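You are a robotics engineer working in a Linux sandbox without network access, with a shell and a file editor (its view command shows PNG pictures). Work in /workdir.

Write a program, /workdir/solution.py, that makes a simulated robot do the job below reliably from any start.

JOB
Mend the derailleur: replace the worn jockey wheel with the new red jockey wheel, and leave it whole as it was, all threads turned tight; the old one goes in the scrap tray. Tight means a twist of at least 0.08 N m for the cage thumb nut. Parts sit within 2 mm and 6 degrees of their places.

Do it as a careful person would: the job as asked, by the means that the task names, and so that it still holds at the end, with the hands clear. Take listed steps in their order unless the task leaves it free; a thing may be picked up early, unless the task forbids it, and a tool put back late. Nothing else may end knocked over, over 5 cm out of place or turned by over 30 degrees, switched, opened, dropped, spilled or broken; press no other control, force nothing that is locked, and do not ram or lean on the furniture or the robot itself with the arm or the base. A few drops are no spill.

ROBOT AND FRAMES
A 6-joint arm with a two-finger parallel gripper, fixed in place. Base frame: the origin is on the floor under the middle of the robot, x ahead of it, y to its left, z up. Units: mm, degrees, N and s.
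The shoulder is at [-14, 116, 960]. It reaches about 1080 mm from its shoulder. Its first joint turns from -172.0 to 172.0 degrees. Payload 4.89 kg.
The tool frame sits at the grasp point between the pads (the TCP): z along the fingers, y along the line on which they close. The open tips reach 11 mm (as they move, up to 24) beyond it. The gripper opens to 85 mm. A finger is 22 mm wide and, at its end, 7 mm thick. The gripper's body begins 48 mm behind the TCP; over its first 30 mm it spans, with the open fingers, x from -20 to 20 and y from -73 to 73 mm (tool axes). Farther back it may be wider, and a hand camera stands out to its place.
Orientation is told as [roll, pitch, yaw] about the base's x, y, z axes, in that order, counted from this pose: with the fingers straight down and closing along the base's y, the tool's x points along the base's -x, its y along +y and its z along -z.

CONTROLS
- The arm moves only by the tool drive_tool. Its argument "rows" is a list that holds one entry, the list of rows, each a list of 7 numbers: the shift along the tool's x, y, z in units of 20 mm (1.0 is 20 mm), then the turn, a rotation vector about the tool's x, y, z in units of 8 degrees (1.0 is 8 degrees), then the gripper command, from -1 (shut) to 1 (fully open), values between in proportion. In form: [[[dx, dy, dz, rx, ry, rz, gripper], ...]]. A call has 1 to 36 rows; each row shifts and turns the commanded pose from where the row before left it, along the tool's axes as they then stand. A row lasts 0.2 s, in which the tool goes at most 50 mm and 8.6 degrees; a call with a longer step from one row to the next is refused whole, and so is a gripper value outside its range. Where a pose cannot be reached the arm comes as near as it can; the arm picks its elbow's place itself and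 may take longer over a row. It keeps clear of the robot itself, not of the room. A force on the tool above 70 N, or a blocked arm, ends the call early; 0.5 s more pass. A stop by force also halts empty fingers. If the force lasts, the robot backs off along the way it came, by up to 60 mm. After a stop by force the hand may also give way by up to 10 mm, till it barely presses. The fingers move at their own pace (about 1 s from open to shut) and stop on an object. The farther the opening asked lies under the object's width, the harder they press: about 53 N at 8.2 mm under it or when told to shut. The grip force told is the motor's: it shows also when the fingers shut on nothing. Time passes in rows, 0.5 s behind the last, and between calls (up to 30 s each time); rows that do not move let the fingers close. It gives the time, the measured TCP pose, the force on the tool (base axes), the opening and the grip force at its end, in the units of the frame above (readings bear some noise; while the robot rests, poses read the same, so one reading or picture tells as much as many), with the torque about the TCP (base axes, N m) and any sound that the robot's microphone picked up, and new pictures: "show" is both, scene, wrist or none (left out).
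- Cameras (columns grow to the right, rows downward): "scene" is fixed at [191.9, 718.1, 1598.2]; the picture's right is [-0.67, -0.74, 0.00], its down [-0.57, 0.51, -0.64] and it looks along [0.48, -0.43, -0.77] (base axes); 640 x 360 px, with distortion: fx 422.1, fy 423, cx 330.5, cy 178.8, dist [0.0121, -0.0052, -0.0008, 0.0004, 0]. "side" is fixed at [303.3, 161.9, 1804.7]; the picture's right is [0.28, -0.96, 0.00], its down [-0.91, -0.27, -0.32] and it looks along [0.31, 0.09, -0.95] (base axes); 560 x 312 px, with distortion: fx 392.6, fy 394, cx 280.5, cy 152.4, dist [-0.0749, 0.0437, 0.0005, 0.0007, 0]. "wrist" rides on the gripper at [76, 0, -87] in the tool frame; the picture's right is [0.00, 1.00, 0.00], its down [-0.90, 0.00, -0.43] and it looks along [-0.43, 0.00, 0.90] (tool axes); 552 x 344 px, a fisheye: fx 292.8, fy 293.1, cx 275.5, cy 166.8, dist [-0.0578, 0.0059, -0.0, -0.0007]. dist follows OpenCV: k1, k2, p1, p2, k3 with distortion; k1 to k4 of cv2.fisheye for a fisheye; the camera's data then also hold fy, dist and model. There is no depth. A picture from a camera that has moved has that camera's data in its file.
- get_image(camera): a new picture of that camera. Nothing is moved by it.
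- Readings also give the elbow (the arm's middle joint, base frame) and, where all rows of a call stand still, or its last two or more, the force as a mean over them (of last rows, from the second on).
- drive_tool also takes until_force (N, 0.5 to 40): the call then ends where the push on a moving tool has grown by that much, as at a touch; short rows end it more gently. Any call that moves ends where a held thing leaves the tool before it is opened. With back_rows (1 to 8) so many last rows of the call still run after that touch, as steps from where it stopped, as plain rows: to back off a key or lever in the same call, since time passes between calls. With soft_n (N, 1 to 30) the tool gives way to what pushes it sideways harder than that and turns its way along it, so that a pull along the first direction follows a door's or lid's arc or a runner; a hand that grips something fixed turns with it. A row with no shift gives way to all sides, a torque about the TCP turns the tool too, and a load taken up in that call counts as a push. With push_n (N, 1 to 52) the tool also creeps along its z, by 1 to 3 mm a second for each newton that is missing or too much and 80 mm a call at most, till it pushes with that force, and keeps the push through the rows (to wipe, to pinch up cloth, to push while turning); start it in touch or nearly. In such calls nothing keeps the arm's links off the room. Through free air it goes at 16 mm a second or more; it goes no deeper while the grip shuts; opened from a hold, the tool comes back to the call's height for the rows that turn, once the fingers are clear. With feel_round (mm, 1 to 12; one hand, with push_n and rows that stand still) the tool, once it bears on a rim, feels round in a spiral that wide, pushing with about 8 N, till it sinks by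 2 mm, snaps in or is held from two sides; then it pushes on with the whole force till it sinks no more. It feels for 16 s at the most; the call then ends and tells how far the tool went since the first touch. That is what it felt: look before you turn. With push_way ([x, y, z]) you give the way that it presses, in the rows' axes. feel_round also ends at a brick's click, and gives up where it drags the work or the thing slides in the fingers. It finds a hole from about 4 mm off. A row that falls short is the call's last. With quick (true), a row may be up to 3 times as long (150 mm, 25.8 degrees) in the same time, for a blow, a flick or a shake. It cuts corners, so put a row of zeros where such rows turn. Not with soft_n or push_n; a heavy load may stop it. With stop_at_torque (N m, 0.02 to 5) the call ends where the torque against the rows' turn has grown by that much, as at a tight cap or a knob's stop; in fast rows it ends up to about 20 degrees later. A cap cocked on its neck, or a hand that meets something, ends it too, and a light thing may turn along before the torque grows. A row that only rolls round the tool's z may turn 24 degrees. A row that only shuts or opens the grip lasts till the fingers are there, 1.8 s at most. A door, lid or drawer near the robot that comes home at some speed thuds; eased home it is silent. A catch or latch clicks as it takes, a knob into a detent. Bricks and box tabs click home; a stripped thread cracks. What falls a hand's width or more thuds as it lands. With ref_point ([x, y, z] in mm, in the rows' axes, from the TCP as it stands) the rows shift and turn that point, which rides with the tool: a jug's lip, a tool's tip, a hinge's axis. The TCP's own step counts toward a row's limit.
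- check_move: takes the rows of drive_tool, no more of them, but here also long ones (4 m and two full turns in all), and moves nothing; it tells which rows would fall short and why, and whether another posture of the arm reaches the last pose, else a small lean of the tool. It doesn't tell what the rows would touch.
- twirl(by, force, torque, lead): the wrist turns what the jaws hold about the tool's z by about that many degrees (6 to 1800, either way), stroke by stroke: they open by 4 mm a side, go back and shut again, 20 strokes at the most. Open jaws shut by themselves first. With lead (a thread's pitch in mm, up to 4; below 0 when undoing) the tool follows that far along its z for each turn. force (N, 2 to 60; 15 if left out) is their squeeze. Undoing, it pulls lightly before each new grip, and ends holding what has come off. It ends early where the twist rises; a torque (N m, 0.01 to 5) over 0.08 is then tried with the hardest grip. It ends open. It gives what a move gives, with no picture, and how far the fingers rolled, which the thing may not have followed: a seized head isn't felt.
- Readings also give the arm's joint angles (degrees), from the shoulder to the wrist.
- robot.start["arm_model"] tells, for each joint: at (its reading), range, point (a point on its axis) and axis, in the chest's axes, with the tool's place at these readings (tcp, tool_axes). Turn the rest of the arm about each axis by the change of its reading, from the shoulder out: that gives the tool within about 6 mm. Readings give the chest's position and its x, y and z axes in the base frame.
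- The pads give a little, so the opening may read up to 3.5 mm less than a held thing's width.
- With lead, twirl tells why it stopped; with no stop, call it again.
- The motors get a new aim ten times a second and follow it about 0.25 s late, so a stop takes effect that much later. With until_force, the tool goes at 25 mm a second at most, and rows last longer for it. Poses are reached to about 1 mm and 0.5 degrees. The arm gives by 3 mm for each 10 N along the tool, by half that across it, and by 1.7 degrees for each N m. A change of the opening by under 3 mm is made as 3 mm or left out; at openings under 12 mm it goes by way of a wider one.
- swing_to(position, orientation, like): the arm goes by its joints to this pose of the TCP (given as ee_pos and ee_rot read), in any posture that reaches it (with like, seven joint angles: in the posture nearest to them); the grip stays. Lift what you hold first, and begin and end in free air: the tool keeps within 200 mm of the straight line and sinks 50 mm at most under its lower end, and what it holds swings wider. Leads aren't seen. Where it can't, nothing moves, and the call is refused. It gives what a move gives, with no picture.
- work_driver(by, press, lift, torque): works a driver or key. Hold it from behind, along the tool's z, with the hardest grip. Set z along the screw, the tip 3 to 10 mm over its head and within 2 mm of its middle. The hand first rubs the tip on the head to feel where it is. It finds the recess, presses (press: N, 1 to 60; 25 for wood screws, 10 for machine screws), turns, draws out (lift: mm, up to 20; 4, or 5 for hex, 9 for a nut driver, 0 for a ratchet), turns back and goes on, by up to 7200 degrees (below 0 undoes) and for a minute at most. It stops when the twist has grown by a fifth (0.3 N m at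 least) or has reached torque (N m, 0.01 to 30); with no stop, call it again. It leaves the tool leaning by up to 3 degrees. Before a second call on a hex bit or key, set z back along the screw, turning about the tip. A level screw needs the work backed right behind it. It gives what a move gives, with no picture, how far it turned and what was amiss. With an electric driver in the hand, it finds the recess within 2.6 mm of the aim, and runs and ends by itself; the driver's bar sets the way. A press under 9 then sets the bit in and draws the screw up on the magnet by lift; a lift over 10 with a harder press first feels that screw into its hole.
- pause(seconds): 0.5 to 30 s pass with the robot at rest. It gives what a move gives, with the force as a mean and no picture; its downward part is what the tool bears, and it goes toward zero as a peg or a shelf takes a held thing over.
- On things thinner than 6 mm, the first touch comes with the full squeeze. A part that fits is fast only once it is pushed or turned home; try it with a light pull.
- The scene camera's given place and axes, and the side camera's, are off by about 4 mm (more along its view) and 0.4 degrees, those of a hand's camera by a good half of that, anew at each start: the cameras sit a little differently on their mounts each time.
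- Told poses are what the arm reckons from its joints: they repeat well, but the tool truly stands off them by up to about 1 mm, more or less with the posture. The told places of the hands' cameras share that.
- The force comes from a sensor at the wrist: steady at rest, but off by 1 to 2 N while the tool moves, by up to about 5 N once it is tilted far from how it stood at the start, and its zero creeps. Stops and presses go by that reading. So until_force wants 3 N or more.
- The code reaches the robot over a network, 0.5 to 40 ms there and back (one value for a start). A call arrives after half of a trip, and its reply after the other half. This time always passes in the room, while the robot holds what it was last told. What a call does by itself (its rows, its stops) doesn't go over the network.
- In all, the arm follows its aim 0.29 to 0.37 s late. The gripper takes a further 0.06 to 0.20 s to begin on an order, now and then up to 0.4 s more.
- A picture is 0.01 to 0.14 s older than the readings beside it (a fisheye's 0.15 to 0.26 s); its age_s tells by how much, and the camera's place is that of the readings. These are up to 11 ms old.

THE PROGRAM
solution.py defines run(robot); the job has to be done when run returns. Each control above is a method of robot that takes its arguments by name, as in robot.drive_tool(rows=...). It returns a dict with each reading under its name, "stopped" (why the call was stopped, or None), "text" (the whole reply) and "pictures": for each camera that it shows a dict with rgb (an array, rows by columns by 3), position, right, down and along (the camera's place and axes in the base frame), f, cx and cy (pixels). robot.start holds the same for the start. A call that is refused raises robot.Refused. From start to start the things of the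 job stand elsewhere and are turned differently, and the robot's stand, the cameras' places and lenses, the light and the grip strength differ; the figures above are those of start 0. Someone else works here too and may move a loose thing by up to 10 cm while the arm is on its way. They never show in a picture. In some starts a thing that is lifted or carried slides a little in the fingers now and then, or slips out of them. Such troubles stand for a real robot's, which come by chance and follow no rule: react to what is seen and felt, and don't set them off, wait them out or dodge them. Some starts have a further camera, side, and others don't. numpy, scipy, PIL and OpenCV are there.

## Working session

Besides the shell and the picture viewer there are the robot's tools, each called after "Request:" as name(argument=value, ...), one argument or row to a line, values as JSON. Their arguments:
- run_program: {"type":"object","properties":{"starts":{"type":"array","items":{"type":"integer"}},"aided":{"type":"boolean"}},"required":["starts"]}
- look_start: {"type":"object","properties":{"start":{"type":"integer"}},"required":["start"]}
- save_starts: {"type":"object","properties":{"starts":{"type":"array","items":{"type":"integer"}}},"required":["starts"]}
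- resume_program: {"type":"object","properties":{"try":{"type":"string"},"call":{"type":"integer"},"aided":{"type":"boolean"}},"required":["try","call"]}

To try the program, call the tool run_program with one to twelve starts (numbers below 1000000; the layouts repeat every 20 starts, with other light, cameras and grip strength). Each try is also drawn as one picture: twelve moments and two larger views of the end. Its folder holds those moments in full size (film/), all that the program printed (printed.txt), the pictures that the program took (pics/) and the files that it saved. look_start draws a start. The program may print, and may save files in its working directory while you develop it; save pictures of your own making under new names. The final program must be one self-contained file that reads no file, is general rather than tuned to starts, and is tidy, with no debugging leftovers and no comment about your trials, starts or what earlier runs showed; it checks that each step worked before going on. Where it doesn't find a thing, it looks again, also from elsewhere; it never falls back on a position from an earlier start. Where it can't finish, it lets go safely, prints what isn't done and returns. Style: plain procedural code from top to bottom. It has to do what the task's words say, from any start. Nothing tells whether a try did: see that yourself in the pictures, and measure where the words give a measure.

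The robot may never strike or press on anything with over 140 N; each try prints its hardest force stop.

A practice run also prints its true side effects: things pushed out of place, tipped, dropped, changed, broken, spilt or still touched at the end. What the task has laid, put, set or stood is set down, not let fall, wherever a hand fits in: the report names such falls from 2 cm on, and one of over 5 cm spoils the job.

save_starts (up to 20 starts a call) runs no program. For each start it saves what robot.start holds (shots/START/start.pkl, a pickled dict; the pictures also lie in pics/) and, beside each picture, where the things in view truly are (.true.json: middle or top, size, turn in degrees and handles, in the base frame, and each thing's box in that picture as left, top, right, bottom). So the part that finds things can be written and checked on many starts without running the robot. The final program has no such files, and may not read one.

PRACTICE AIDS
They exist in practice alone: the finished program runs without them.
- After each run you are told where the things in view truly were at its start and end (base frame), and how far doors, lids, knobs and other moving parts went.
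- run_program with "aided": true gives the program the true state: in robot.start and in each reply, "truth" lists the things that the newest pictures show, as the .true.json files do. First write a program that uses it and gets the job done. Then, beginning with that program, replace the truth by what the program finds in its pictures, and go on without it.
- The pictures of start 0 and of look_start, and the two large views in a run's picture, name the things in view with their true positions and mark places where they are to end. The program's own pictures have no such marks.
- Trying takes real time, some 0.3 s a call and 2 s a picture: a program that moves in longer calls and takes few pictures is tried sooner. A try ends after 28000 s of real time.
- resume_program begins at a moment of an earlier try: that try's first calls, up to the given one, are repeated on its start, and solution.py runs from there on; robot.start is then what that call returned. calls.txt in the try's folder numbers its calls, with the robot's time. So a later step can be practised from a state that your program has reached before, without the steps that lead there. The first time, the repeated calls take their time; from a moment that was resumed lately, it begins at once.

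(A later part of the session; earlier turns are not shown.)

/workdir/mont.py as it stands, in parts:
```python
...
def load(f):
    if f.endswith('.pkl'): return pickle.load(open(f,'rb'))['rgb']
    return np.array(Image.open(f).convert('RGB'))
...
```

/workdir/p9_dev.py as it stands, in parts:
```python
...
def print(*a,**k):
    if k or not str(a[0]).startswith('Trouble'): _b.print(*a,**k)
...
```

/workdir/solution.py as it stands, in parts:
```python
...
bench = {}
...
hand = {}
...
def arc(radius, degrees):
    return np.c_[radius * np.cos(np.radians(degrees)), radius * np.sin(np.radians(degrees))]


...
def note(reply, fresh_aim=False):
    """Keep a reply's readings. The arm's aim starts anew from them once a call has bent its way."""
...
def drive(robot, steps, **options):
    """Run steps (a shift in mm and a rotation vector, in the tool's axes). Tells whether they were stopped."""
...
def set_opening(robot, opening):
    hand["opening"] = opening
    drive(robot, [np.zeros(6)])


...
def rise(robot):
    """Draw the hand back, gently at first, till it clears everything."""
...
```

View /workdir/m1977.png

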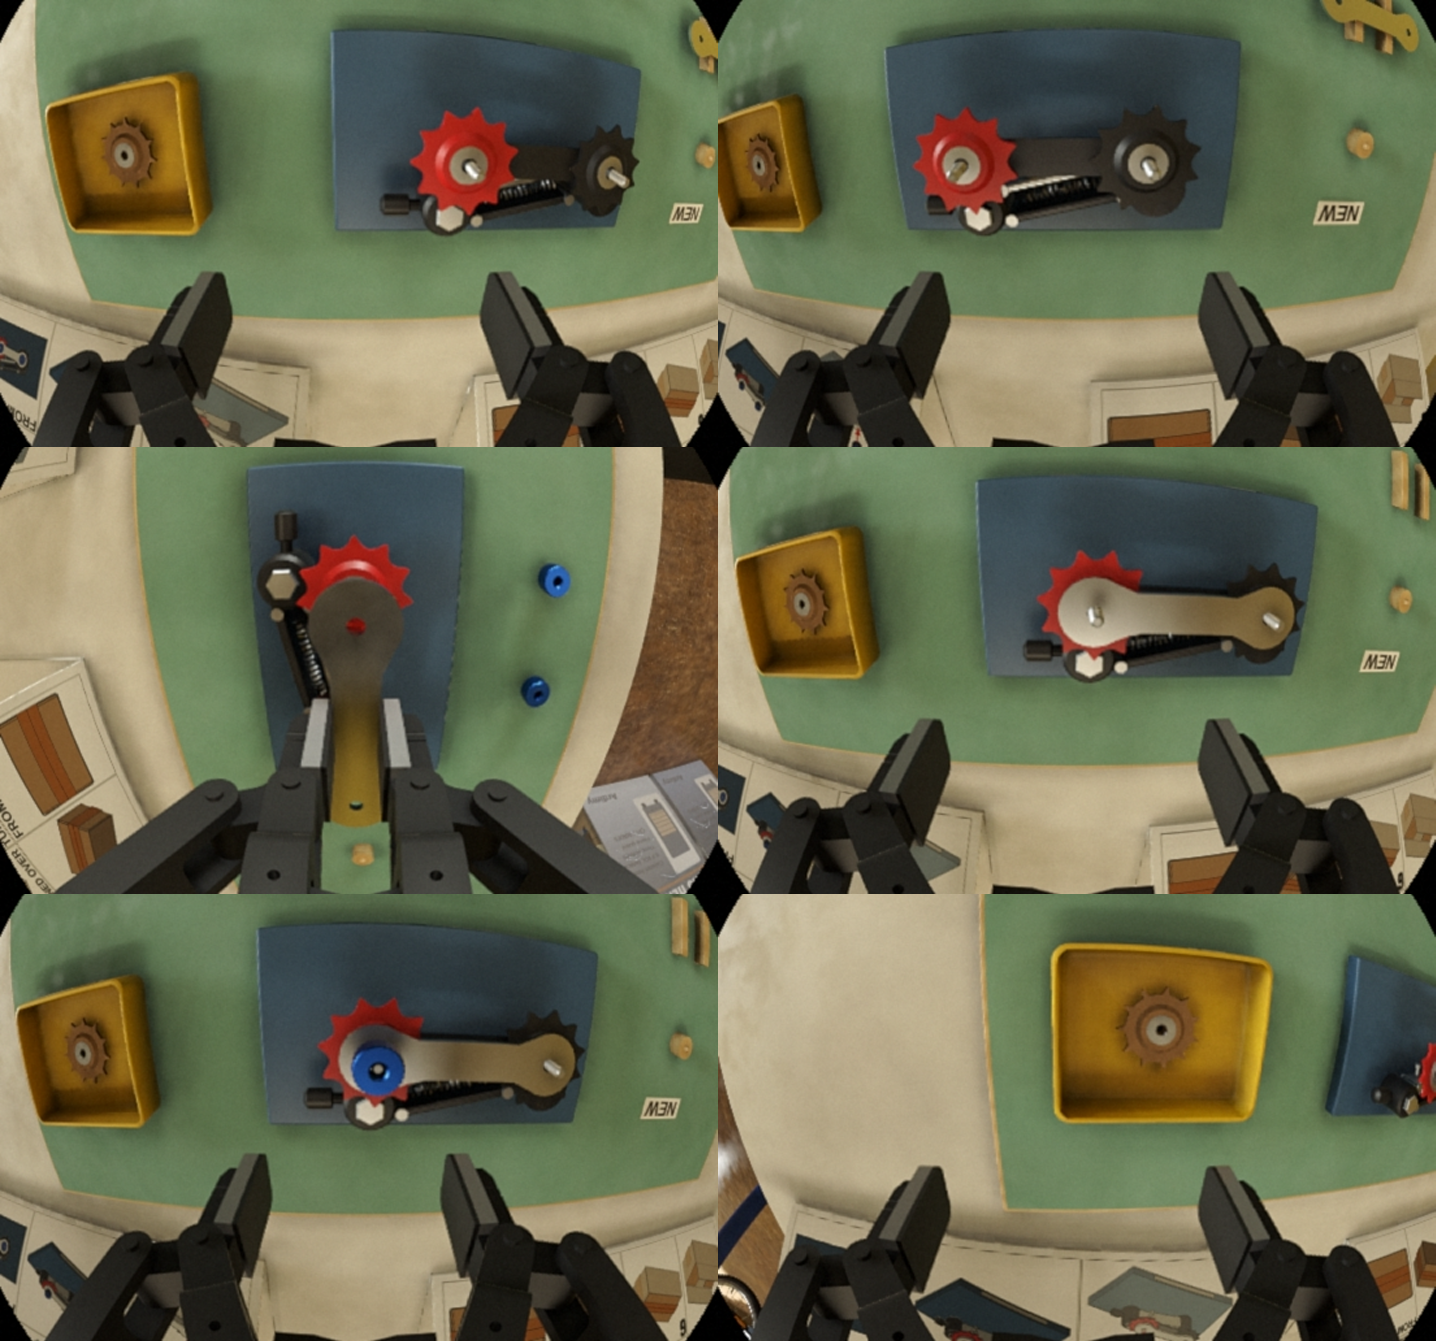

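```bash
cd /workdir && python3 - <<'E'
import pickle,glob,re,os
def series(d):
    calls={int(m[2]):int(m[1]) for m in (re.match(r'\s+#(\d+) pic (\d+)',l) for l in open(d+'/log.txt')) if m}
    out=[];last={}
    for f in sorted(glob.glob(d+'/snap_*.pkl')):
        p=pickle.load(open(f,'rb')); n=int(os.path.basename(f)[5:8])
        for t in p.get('truth') or []:
            for k in ('red j','black j'):
                if k in t['name'] and 'centre' in t and abs(t['centre'][2]-810)<3:
                    if k in last and abs(last[k][1]-t['yaw'])>=3: out.append(f"{k[:3]} calls {last[k][0]}-{calls.get(n)}: {last[k][1]}->{t['yaw']}")
                    last[k]=(calls.get(n),t['yaw'])
    return out
for d in sorted(glob.glob('runs/0[123]*')):
    if os.path.exists(d+'/log.txt') and glob.glob(d+'/snap_*.pkl'):
        s=series(d)
        if s: print(d,s[:6])
E
sed -n 322,349p runs/036_start19/log.txt | grep -v refine | cut -c1-190
```

```text
runs/021_start16 ['red calls 30-47: -168.0->-90.0']
runs/024_start4 ['red calls 339-358: -93.0->-90.0']
runs/036_start19 ['red calls 186-208: -89.0->-65.0']
  HELD cage plate (-0.3 -0.1 -20.4)(-0.2 0.1 -0.0) world (580.6 300.5 849.8)(-0.0 -0.0 89.8) TRUE (580 300 849) y-90.0 t0
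      #187 drive  t 682.9 (580.5 300.9 870.1) (0.2 -0.1 89.8) F (-0.6 0.5 0.1) Tz -0.03 gap 16.0 32.8 
      #188 drive {'until_force': 5} t 684.4 (579.8 300.6 854.8) (0.2 -0.1 89.8) F (-0.3 0.2 1.1) Tz -0.01 gap 16.0 32.5 
      #189 drive {'until_force': 3} t 689.0 (580.1 300.5 836.3) (0.2 -0.1 89.8) F (-0.2 0.2 1.1) Tz 0.0 gap 16.0 33.3 stopped in row 21: the force on the tool changed by as much as was asked
  LOWER left 0.1
   LETGO (580.1 300.3 815.9)(-0.0 -0.0 89.8)
      #190 drive  t 690.2 (580.1 300.5 836.3) (0.2 -0.1 89.8) F (0.2 0.1 0.8) Tz -0.01 gap 28.2 0.0 
      #191 drive {'until_force': 12} t 692.3 (579.7 300.3 862.8) (0.2 -0.1 89.8) F (-0.2 0.7 0.0) Tz -0.04 gap 28.2 0.2 
      #192 drive  t 693.4 (579.9 300.6 869.6) (0.2 -0.1 89.8) F (-0.6 0.5 -0.1) Tz -0.02 gap 28.2 0.1 
      #193 drive  t 694.4 (580.2 282.7 869.4) (0.0 0.2 90.3) F (-0.5 1.4 0.6) Tz -0.02 gap 0.0 41.7 
      #194 drive  t 695.3 (580.3 282.8 869.5) (0.1 0.1 90.2) F (-0.3 1.1 0.5) Tz -0.02 gap 0.0 40.6 
      #195 drive {'until_force': 5} t 696.9 (580.0 282.7 845.1) (0.1 0.1 90.2) F (-0.9 0.1 0.9) Tz -0.01 gap 0.0 42.2 
      #196 drive {'until_force': 3} t 699.0 (580.1 282.7 841.2) (0.1 0.1 90.2) F (0.1 0.7 1.3) Tz -0.02 gap 0.0 41.7 stopped in row 8: the force on the tool changed by as much as was asked; 
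      #197 drive {'push_n': 4} t 700.9 (580.1 282.7 841.2) (0.0 0.1 90.2) F (-0.5 0.5 3.5) Tz -0.03 gap 0.0 41.6 
      #198 drive {'until_force': 12} t 702.9 (579.9 282.4 865.8) (0.1 0.1 90.2) F (-0.4 0.6 -0.1) Tz 0.0 gap 0.0 41.6 
      #199 drive  t 704.0 (580.1 282.7 868.0) (0.1 0.1 90.2) F (-0.6 0.9 0.0) Tz -0.01 gap 0.0 41.8 
  FEEL 816.98 diff -0.30
      #200 drive  t 705.2 (579.7 318.6 868.9) (-0.3 -0.2 89.7) F (-0.2 0.3 0.3) Tz -0.02 gap 0.0 41.4 
      #201 drive  t 706.1 (579.8 318.4 869.0) (-0.3 -0.2 89.7) F (-0.2 0.2 0.3) Tz -0.02 gap 0.0 42.1 
      #202 drive {'until_force': 5} t 707.8 (579.9 318.5 845.5) (-0.3 -0.2 89.7) F (0.0 0.5 0.8) Tz 0.0 gap 0.0 41.3 
      #203 drive {'until_force': 3} t 710.0 (580.0 318.4 841.0) (-0.3 -0.2 89.7) F (-0.2 1.0 1.0) Tz 0.0 gap 0.0 41.6 stopped in row 9: the force on the tool changed by as much as was asked;
      #204 drive {'push_n': 4} t 711.9 (580.0 318.4 841.0) (-0.3 -0.2 89.7) F (-0.6 0.7 3.4) Tz 0.0 gap 0.0 41.7 
      #205 drive {'until_force': 12} t 713.9 (579.6 318.5 865.3) (-0.3 -0.2 89.7) F (0.1 0.9 0.3) Tz -0.02 gap 0.0 41.7 
      #206 drive  t 715.0 (579.6 318.6 867.9) (-0.3 -0.2 89.7) F (-0.5 0.5 -0.1) Tz -0.03 gap 0.0 41.6 
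  FEEL 816.78 diff -0.50
```

```bash
cd /workdir && cat > stub.py <<'E'
def run(robot):
    keep = ('clock', 'ee_pos', 'wrist_force', 'finger_gap', 'grasp_force', 'stopped')
    print([robot.start.get(k) for k in keep])
E
cp stub.py solution.py
```

```text
(no output)
```

Request:
resume_program(
  try="046_start1977",
  call=196,
)

```text
start 1977: the program ran to its end; ended at 684 s after 0 calls; force stops 0; side effects: none; picture: runs/047_start1977/film.png
truly, at the start (base frame, mm): black jockey wheel middle [630.0, 337.0, 810.0], turned -90.0 degrees; red jockey wheel middle [625.0, 500.0, 768.0], turned -90.0 degrees; cage plate middle [630.0, 300.0, 815.0], turned -90.0 degrees; cage thumb nut middle [630.0, 337.0, 824.0], turned -90.0 degrees; cage thumb nut middle [630.0, 263.0, 824.0], turned -90.0 degrees; worn jockey wheel middle [630.0, 263.0, 810.0], turned -90.0 degrees; scrap top [635.0, 75.0, 756.0], turned -90.0 degrees; scrap tray middle [635.0, 75.0, 766.0], turned -90.0 degrees; derailleur in its jig middle [630.0, 300.0, 790.0], turned -90.0 degrees; derailleur leaflet middle [902.0, -40.0, 873.0], turned -95.0 degrees; derailleur board middle [615.0, 300.0, 754.0], turned -90.0 degrees
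truly, at the end (base frame, mm): black jockey wheel middle [630.0, 337.0, 810.0], turned -90.0 degrees; red jockey wheel middle [630.0, 263.0, 810.0], turned -33.0 degrees; cage plate middle [630.0, 300.0, 815.0], turned -90.0 degrees; cage thumb nut middle [514.0, 336.0, 759.0], turned -113.0 degrees; cage thumb nut middle [515.0, 263.0, 759.0], turned -133.0 degrees; worn jockey wheel middle [634.0, 75.0, 760.0], turned -89.0 degrees; scrap top [635.0, 75.0, 756.0], turned -90.0 degrees; derailleur in its jig middle [630.0, 300.0, 790.0], turned -90.0 degrees; derailleur board middle [615.0, 300.0, 754.0], turned -90.0 degrees; scrap tray middle [635.0, 75.0, 766.0], turned -90.0 degrees; carton leaflet middle [939.0, 530.0, 873.0], turned -90.0 degrees; derailleur leaflet middle [902.0, -40.0, 873.0], turned -95.0 degrees
[684.3, [630.0, 299.2, 868.1], [0.7, -0.8, 0.2], 28.9, 0.1, None]
```

Request:
resume_program(
  try="046_start1977",
  call=203,
)

```text
start 1977: the program ran to its end; ended at 694 s after 0 calls; force stops 0; side effects: none; picture: runs/048_start1977/film.png
truly, at the start (base frame, mm): black jockey wheel middle [630.0, 337.0, 810.0], turned -90.0 degrees; red jockey wheel middle [625.0, 500.0, 768.0], turned -90.0 degrees; cage plate middle [630.0, 300.0, 815.0], turned -90.0 degrees; cage thumb nut middle [630.0, 337.0, 824.0], turned -90.0 degrees; cage thumb nut middle [630.0, 263.0, 824.0], turned -90.0 degrees; worn jockey wheel middle [630.0, 263.0, 810.0], turned -90.0 degrees; scrap top [635.0, 75.0, 756.0], turned -90.0 degrees; scrap tray middle [635.0, 75.0, 766.0], turned -90.0 degrees; derailleur in its jig middle [630.0, 300.0, 790.0], turned -90.0 degrees; derailleur leaflet middle [902.0, -40.0, 873.0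], turned -95.0 degrees; derailleur board middle [615.0, 300.0, 754.0], turned -90.0 degrees
truly, at the end (base frame, mm): black jockey wheel middle [630.0, 337.0, 810.0], turned -90.0 degrees; red jockey wheel middle [630.0, 263.0, 810.0], turned -33.0 degrees; cage plate middle [630.0, 300.0, 815.0], turned -90.0 degrees; cage thumb nut middle [514.0, 336.0, 759.0], turned -113.0 degrees; cage thumb nut middle [515.0, 263.0, 759.0], turned -133.0 degrees; worn jockey wheel middle [634.0, 75.0, 760.0], turned -89.0 degrees; scrap top [635.0, 75.0, 756.0], turned -90.0 degrees; derailleur in its jig middle [630.0, 300.0, 790.0], turned -90.0 degrees; derailleur board middle [615.0, 300.0, 754.0], turned -90.0 degrees; scrap tray middle [635.0, 75.0, 766.0], turned -90.0 degrees; carton leaflet middle [939.0, 530.0, 873.0], turned -90.0 degrees; derailleur leaflet middle [902.0, -40.0, 873.0], turned -95.0 degrees
[694.5, [630.0, 282.6, 867.1], [0.6, -1.0, 0.1], 0.0, 43.1, None]
```

```bash
cd /workdir && cat final_v1.py > stub.py && cat >> stub.py <<'E'


def run(robot):
    hand.update(part=None, opening=9)
    note(robot.start, fresh_aim=True)
    bench['travel'] = 868
    def show(tag):
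        r = hand['reply']
        tr = robot.get_image(camera='wrist').get('truth') or []
        print(tag, r['ee_pos'], r['wrist_force'], r['finger_gap'], [(t['name'][:7], t['yaw'], t['tilt'], t['centre'][2]) for t in tr if ('jockey' in t['name'] and 'worn' not in t['name'] or 'plate' in t['name']) and 'centre' in t])
    show('start')
    for radius in (0.8, 1.3):
        circle = np.vstack([(0, 0), arc(radius, np.arange(0, 361, 30)), (0, 0)])
        drive(robot, np.c_[np.diff(circle, axis=0), np.zeros((len(circle) - 1, 4))], push_n=4)
        show('circle')
    note(robot.pause(seconds=3)); show('pause')
    set_opening(robot, 28); show('open')
    rise(robot); show('rise')
E
cp stub.py solution.py
```

```text
(no output)
```

Request:
resume_program(
  try="046_start1977",
  call=191,
  aided=true,
)

```text
start 1977: the program ran to its end; ended at 688 s after 12 calls; force stops 0; side effects: none; picture: runs/049_start1977/film.png
truly, at the start (base frame, mm): black jockey wheel middle [630.0, 337.0, 810.0], turned -90.0 degrees; red jockey wheel middle [625.0, 500.0, 768.0], turned -90.0 degrees; cage plate middle [630.0, 300.0, 815.0], turned -90.0 degrees; cage thumb nut middle [630.0, 337.0, 824.0], turned -90.0 degrees; cage thumb nut middle [630.0, 263.0, 824.0], turned -90.0 degrees; worn jockey wheel middle [630.0, 263.0, 810.0], turned -90.0 degrees; scrap top [635.0, 75.0, 756.0], turned -90.0 degrees; scrap tray middle [635.0, 75.0, 766.0], turned -90.0 degrees; derailleur in its jig middle [630.0, 300.0, 790.0], turned -90.0 degrees; derailleur leaflet middle [902.0, -40.0, 873.0], turned -95.0 degrees; derailleur board middle [615.0, 300.0, 754.0], turned -90.0 degrees
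truly, at the end (base frame, mm): black jockey wheel middle [630.0, 336.0, 810.0], turned -90.0 degrees; red jockey wheel middle [630.0, 262.0, 810.0], turned -90.0 degrees; cage plate middle [630.0, 299.0, 815.0], turned -90.0 degrees; cage thumb nut middle [514.0, 336.0, 759.0], turned -113.0 degrees; cage thumb nut middle [515.0, 263.0, 759.0], turned -133.0 degrees; worn jockey wheel middle [634.0, 75.0, 760.0], turned -89.0 degrees; scrap top [635.0, 75.0, 756.0], turned -90.0 degrees; derailleur in its jig middle [630.0, 300.0, 790.0], turned -90.0 degrees; derailleur board middle [615.0, 300.0, 754.0], turned -90.0 degrees; scrap tray middle [635.0, 75.0, 766.0], turned -90.0 degrees; carton leaflet middle [939.0, 530.0, 873.0], turned -90.0 degrees; derailleur leaflet middle [902.0, -40.0, 873.0], turned -95.0 degrees
start [630.2, 299.8, 835.2] [0.7, -0.7, 0.7] 16.1 [('black j', -90.0, 0, 810.0), ('red joc', -90.0, 0, 810.0), ('cage pl', -90.0, 0, 816.0)]
circle [630.5, 299.7, 835.1] [-0.2, -0.8, 5.4] 16.1 [('black j', -90.0, 0, 810.0), ('red joc', -90.0, 0, 810.0), ('cage pl', -90.0, 0, 815.0)]
circle [630.5, 299.7, 835.1] [1.6, 2.1, 2.9] 16.1 [('black j', -90.0, 0, 810.0), ('red joc', -90.0, 0, 810.0), ('cage pl', -90.0, 0, 815.0)]
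pause [630.4, 299.6, 835.1] [1.5, 1.9, 3.0] 16.1 [('black j', -90.0, 0, 810.0), ('red joc', -90.0, 0, 810.0), ('cage pl', -90.0, 0, 815.0)]
open [630.3, 299.3, 833.6] [0.2, -0.9, 1.0] 27.6 [('black j', -90.0, 0, 810.0), ('red joc', -90.0, 0, 810.0), ('cage pl', -90.0, 0, 815.0)]
rise [630.1, 299.4, 866.9] [0.1, -1.4, 0.3] 27.6 [('black j', -90.0, 0, 810.0), ('red joc', -90.0, 0, 810.0), ('cage pl', -90.0, 0, 815.0)]
```

```bash
cd /workdir && cat > stub.py <<'E'
def run(robot):
    keep = ('clock', 'ee_pos', 'wrist_force', 'finger_gap', 'grasp_force', 'stopped')
    print([robot.start.get(k) for k in keep])
    for _ in range(4):
        tr = robot.get_image(camera='wrist').get('truth') or []
        print([(t['name'][:7], t['yaw'], t['tilt'], t['centre'][2]) for t in tr if ('jockey' in t['name'] and 'worn' not in t['name'] or 'plate' in t['name']) and 'centre' in t])
        robot.pause(seconds=0.5)
E
cp stub.py solution.py
```

```text
(no output)
```

Request:
resume_program(
  try="046_start1977",
  call=193,
  aided=true,
)

```text
start 1977: the program ran to its end; ended at 685 s after 8 calls; force stops 0; side effects: dr plate is still touched; picture: runs/050_start1977/film.png
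truly, at the start (base frame, mm): black jockey wheel middle [630.0, 337.0, 810.0], turned -90.0 degrees; red jockey wheel middle [625.0, 500.0, 768.0], turned -90.0 degrees; cage plate middle [630.0, 300.0, 815.0], turned -90.0 degrees; cage thumb nut middle [630.0, 337.0, 824.0], turned -90.0 degrees; cage thumb nut middle [630.0, 263.0, 824.0], turned -90.0 degrees; worn jockey wheel middle [630.0, 263.0, 810.0], turned -90.0 degrees; scrap top [635.0, 75.0, 756.0], turned -90.0 degrees; scrap tray middle [635.0, 75.0, 766.0], turned -90.0 degrees; derailleur in its jig middle [630.0, 300.0, 790.0], turned -90.0 degrees; derailleur leaflet middle [902.0, -40.0, 873.0], turned -95.0 degrees; derailleur board middle [615.0, 300.0, 754.0], turned -90.0 degrees
truly, at the end (base frame, mm): black jockey wheel middle [630.0, 337.0, 810.0], turned -90.0 degrees; red jockey wheel middle [630.0, 263.0, 810.0], turned -33.0 degrees; cage plate middle [630.0, 300.0, 815.0], turned -90.0 degrees; cage thumb nut middle [514.0, 336.0, 759.0], turned -113.0 degrees; cage thumb nut middle [515.0, 263.0, 759.0], turned -133.0 degrees; worn jockey wheel middle [634.0, 75.0, 760.0], turned -89.0 degrees; scrap top [635.0, 75.0, 756.0], turned -90.0 degrees; derailleur in its jig middle [630.0, 300.0, 790.0], turned -90.0 degrees; derailleur board middle [615.0, 300.0, 754.0], turned -90.0 degrees; scrap tray middle [635.0, 75.0, 766.0], turned -90.0 degrees; carton leaflet middle [939.0, 530.0, 873.0], turned -90.0 degrees; derailleur leaflet middle [902.0, -40.0, 873.0], turned -95.0 degrees
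[680.3, [630.4, 299.3, 834.2], [0.5, -1.3, 3.6], 16.1, 31.3, None]
[('black j', -90.0, 0, 810.0), ('red joc', -33.0, 0, 810.0), ('cage pl', -90.0, 0, 815.0)]
[('black j', -90.0, 0, 810.0), ('red joc', -33.0, 0, 810.0), ('cage pl', -90.0, 0, 815.0)]
[('black j', -90.0, 0, 810.0), ('red joc', -33.0, 0, 810.0), ('cage pl', -90.0, 0, 815.0)]
[('black j', -90.0, 0, 810.0), ('red joc', -33.0, 0, 810.0), ('cage pl', -90.0, 0, 815.0)]
```

Request:
resume_program(
  try="046_start1977",
  call=194,
  aided=true,
)

```text
start 1977: the program ran to its end; ended at 686 s after 8 calls; force stops 0; side effects: none; picture: runs/051_start1977/film.png
truly, at the start (base frame, mm): black jockey wheel middle [630.0, 337.0, 810.0], turned -90.0 degrees; red jockey wheel middle [625.0, 500.0, 768.0], turned -90.0 degrees; cage plate middle [630.0, 300.0, 815.0], turned -90.0 degrees; cage thumb nut middle [630.0, 337.0, 824.0], turned -90.0 degrees; cage thumb nut middle [630.0, 263.0, 824.0], turned -90.0 degrees; worn jockey wheel middle [630.0, 263.0, 810.0], turned -90.0 degrees; scrap top [635.0, 75.0, 756.0], turned -90.0 degrees; scrap tray middle [635.0, 75.0, 766.0], turned -90.0 degrees; derailleur in its jig middle [630.0, 300.0, 790.0], turned -90.0 degrees; derailleur leaflet middle [902.0, -40.0, 873.0], turned -95.0 degrees; derailleur board middle [615.0, 300.0, 754.0], turned -90.0 degrees
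truly, at the end (base frame, mm): black jockey wheel middle [630.0, 337.0, 810.0], turned -90.0 degrees; red jockey wheel middle [630.0, 263.0, 810.0], turned -33.0 degrees; cage plate middle [630.0, 300.0, 815.0], turned -90.0 degrees; cage thumb nut middle [514.0, 336.0, 759.0], turned -113.0 degrees; cage thumb nut middle [515.0, 263.0, 759.0], turned -133.0 degrees; worn jockey wheel middle [634.0, 75.0, 760.0], turned -89.0 degrees; scrap top [635.0, 75.0, 756.0], turned -90.0 degrees; derailleur in its jig middle [630.0, 300.0, 790.0], turned -90.0 degrees; derailleur board middle [615.0, 300.0, 754.0], turned -90.0 degrees; scrap tray middle [635.0, 75.0, 766.0], turned -90.0 degrees; carton leaflet middle [939.0, 530.0, 873.0], turned -90.0 degrees; derailleur leaflet middle [902.0, -40.0, 873.0], turned -95.0 degrees
[681.3, [630.0, 299.3, 833.4], [0.3, -1.0, 0.2], 28.9, 0.0, None]
[('black j', -90.0, 0, 810.0), ('red joc', -33.0, 0, 810.0), ('cage pl', -90.0, 0, 815.0)]
[('black j', -90.0, 0, 810.0), ('red joc', -33.0, 0, 810.0), ('cage pl', -90.0, 0, 815.0)]
[('black j', -90.0, 0, 810.0), ('red joc', -33.0, 0, 810.0), ('cage pl', -90.0, 0, 815.0)]
[('black j', -90.0, 0, 810.0), ('red joc', -33.0, 0, 810.0), ('cage pl', -90.0, 0, 815.0)]
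```

```bash
cd /workdir && cp final_v1.py solution.py && for d in runs/035_* runs/038_* runs/046_*; do cmp -s solution.py $d/solution.py || echo DIFFERS $d; done; python3 -c "import solution; print('imports', callable(solution.run))"; grep -n -E "open\(|pickle|truth|\.load\(|imread|start [0-9]" solution.py; ls -d runs/035_* runs/038_* runs/046_* | wc -l; echo tries with slips: $(grep -l slipped runs/035_*/printed.txt runs/038_*/printed.txt runs/046_*/printed.txt | wc -l); cat runs/035_*/printed.txt runs/038_*/printed.txt runs/046_*/printed.txt | sort | uniq -c; tail -n 20 solution.py
```

```text
imports True
20
tries with slips: 9
     20 The derailleur is mended.
      1 Trouble: a thumb nut has fallen over.
      5 Trouble: the cage plate has slipped out of the fingers.
      2 Trouble: the fingers did not close on the cage plate.
      3 Trouble: the fingers did not close on the thumb nut.
      9 Trouble: the thumb nut has slipped out of the fingers.
      1 Trouble: the thumb nut sits askew in the fingers.
    return False


def run(robot):
    hand.update(part=None, opening=85)
    note(robot.start, fresh_aim=True)
    steps = [("find the derailleur", measure_derailleur),
             ("take off the first thumb nut", park_nut, 0),
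             ("take off the second thumb nut", park_nut, 1),
             ("take off the cage plate", take_off_plate),
             ("put the worn wheel in the scrap tray", scrap_worn_wheel),
             ("fit the new wheel", fit_new_wheel),
             ("fit the cage plate", fit_plate),
             ("screw the first thumb nut tight", fit_nut, 0),
             ("screw the second thumb nut tight", fit_nut, 1),
             ("see that the worn wheel lies in the tray", scrap_worn_wheel)]
    while steps and attempt(robot, *steps[0][1:]):
        steps.pop(0)
    attempt(robot, clear_away)
    print("Not done: " + "; ".join(step[0] for step in steps) + "." if steps else "The derailleur is mended.")
```

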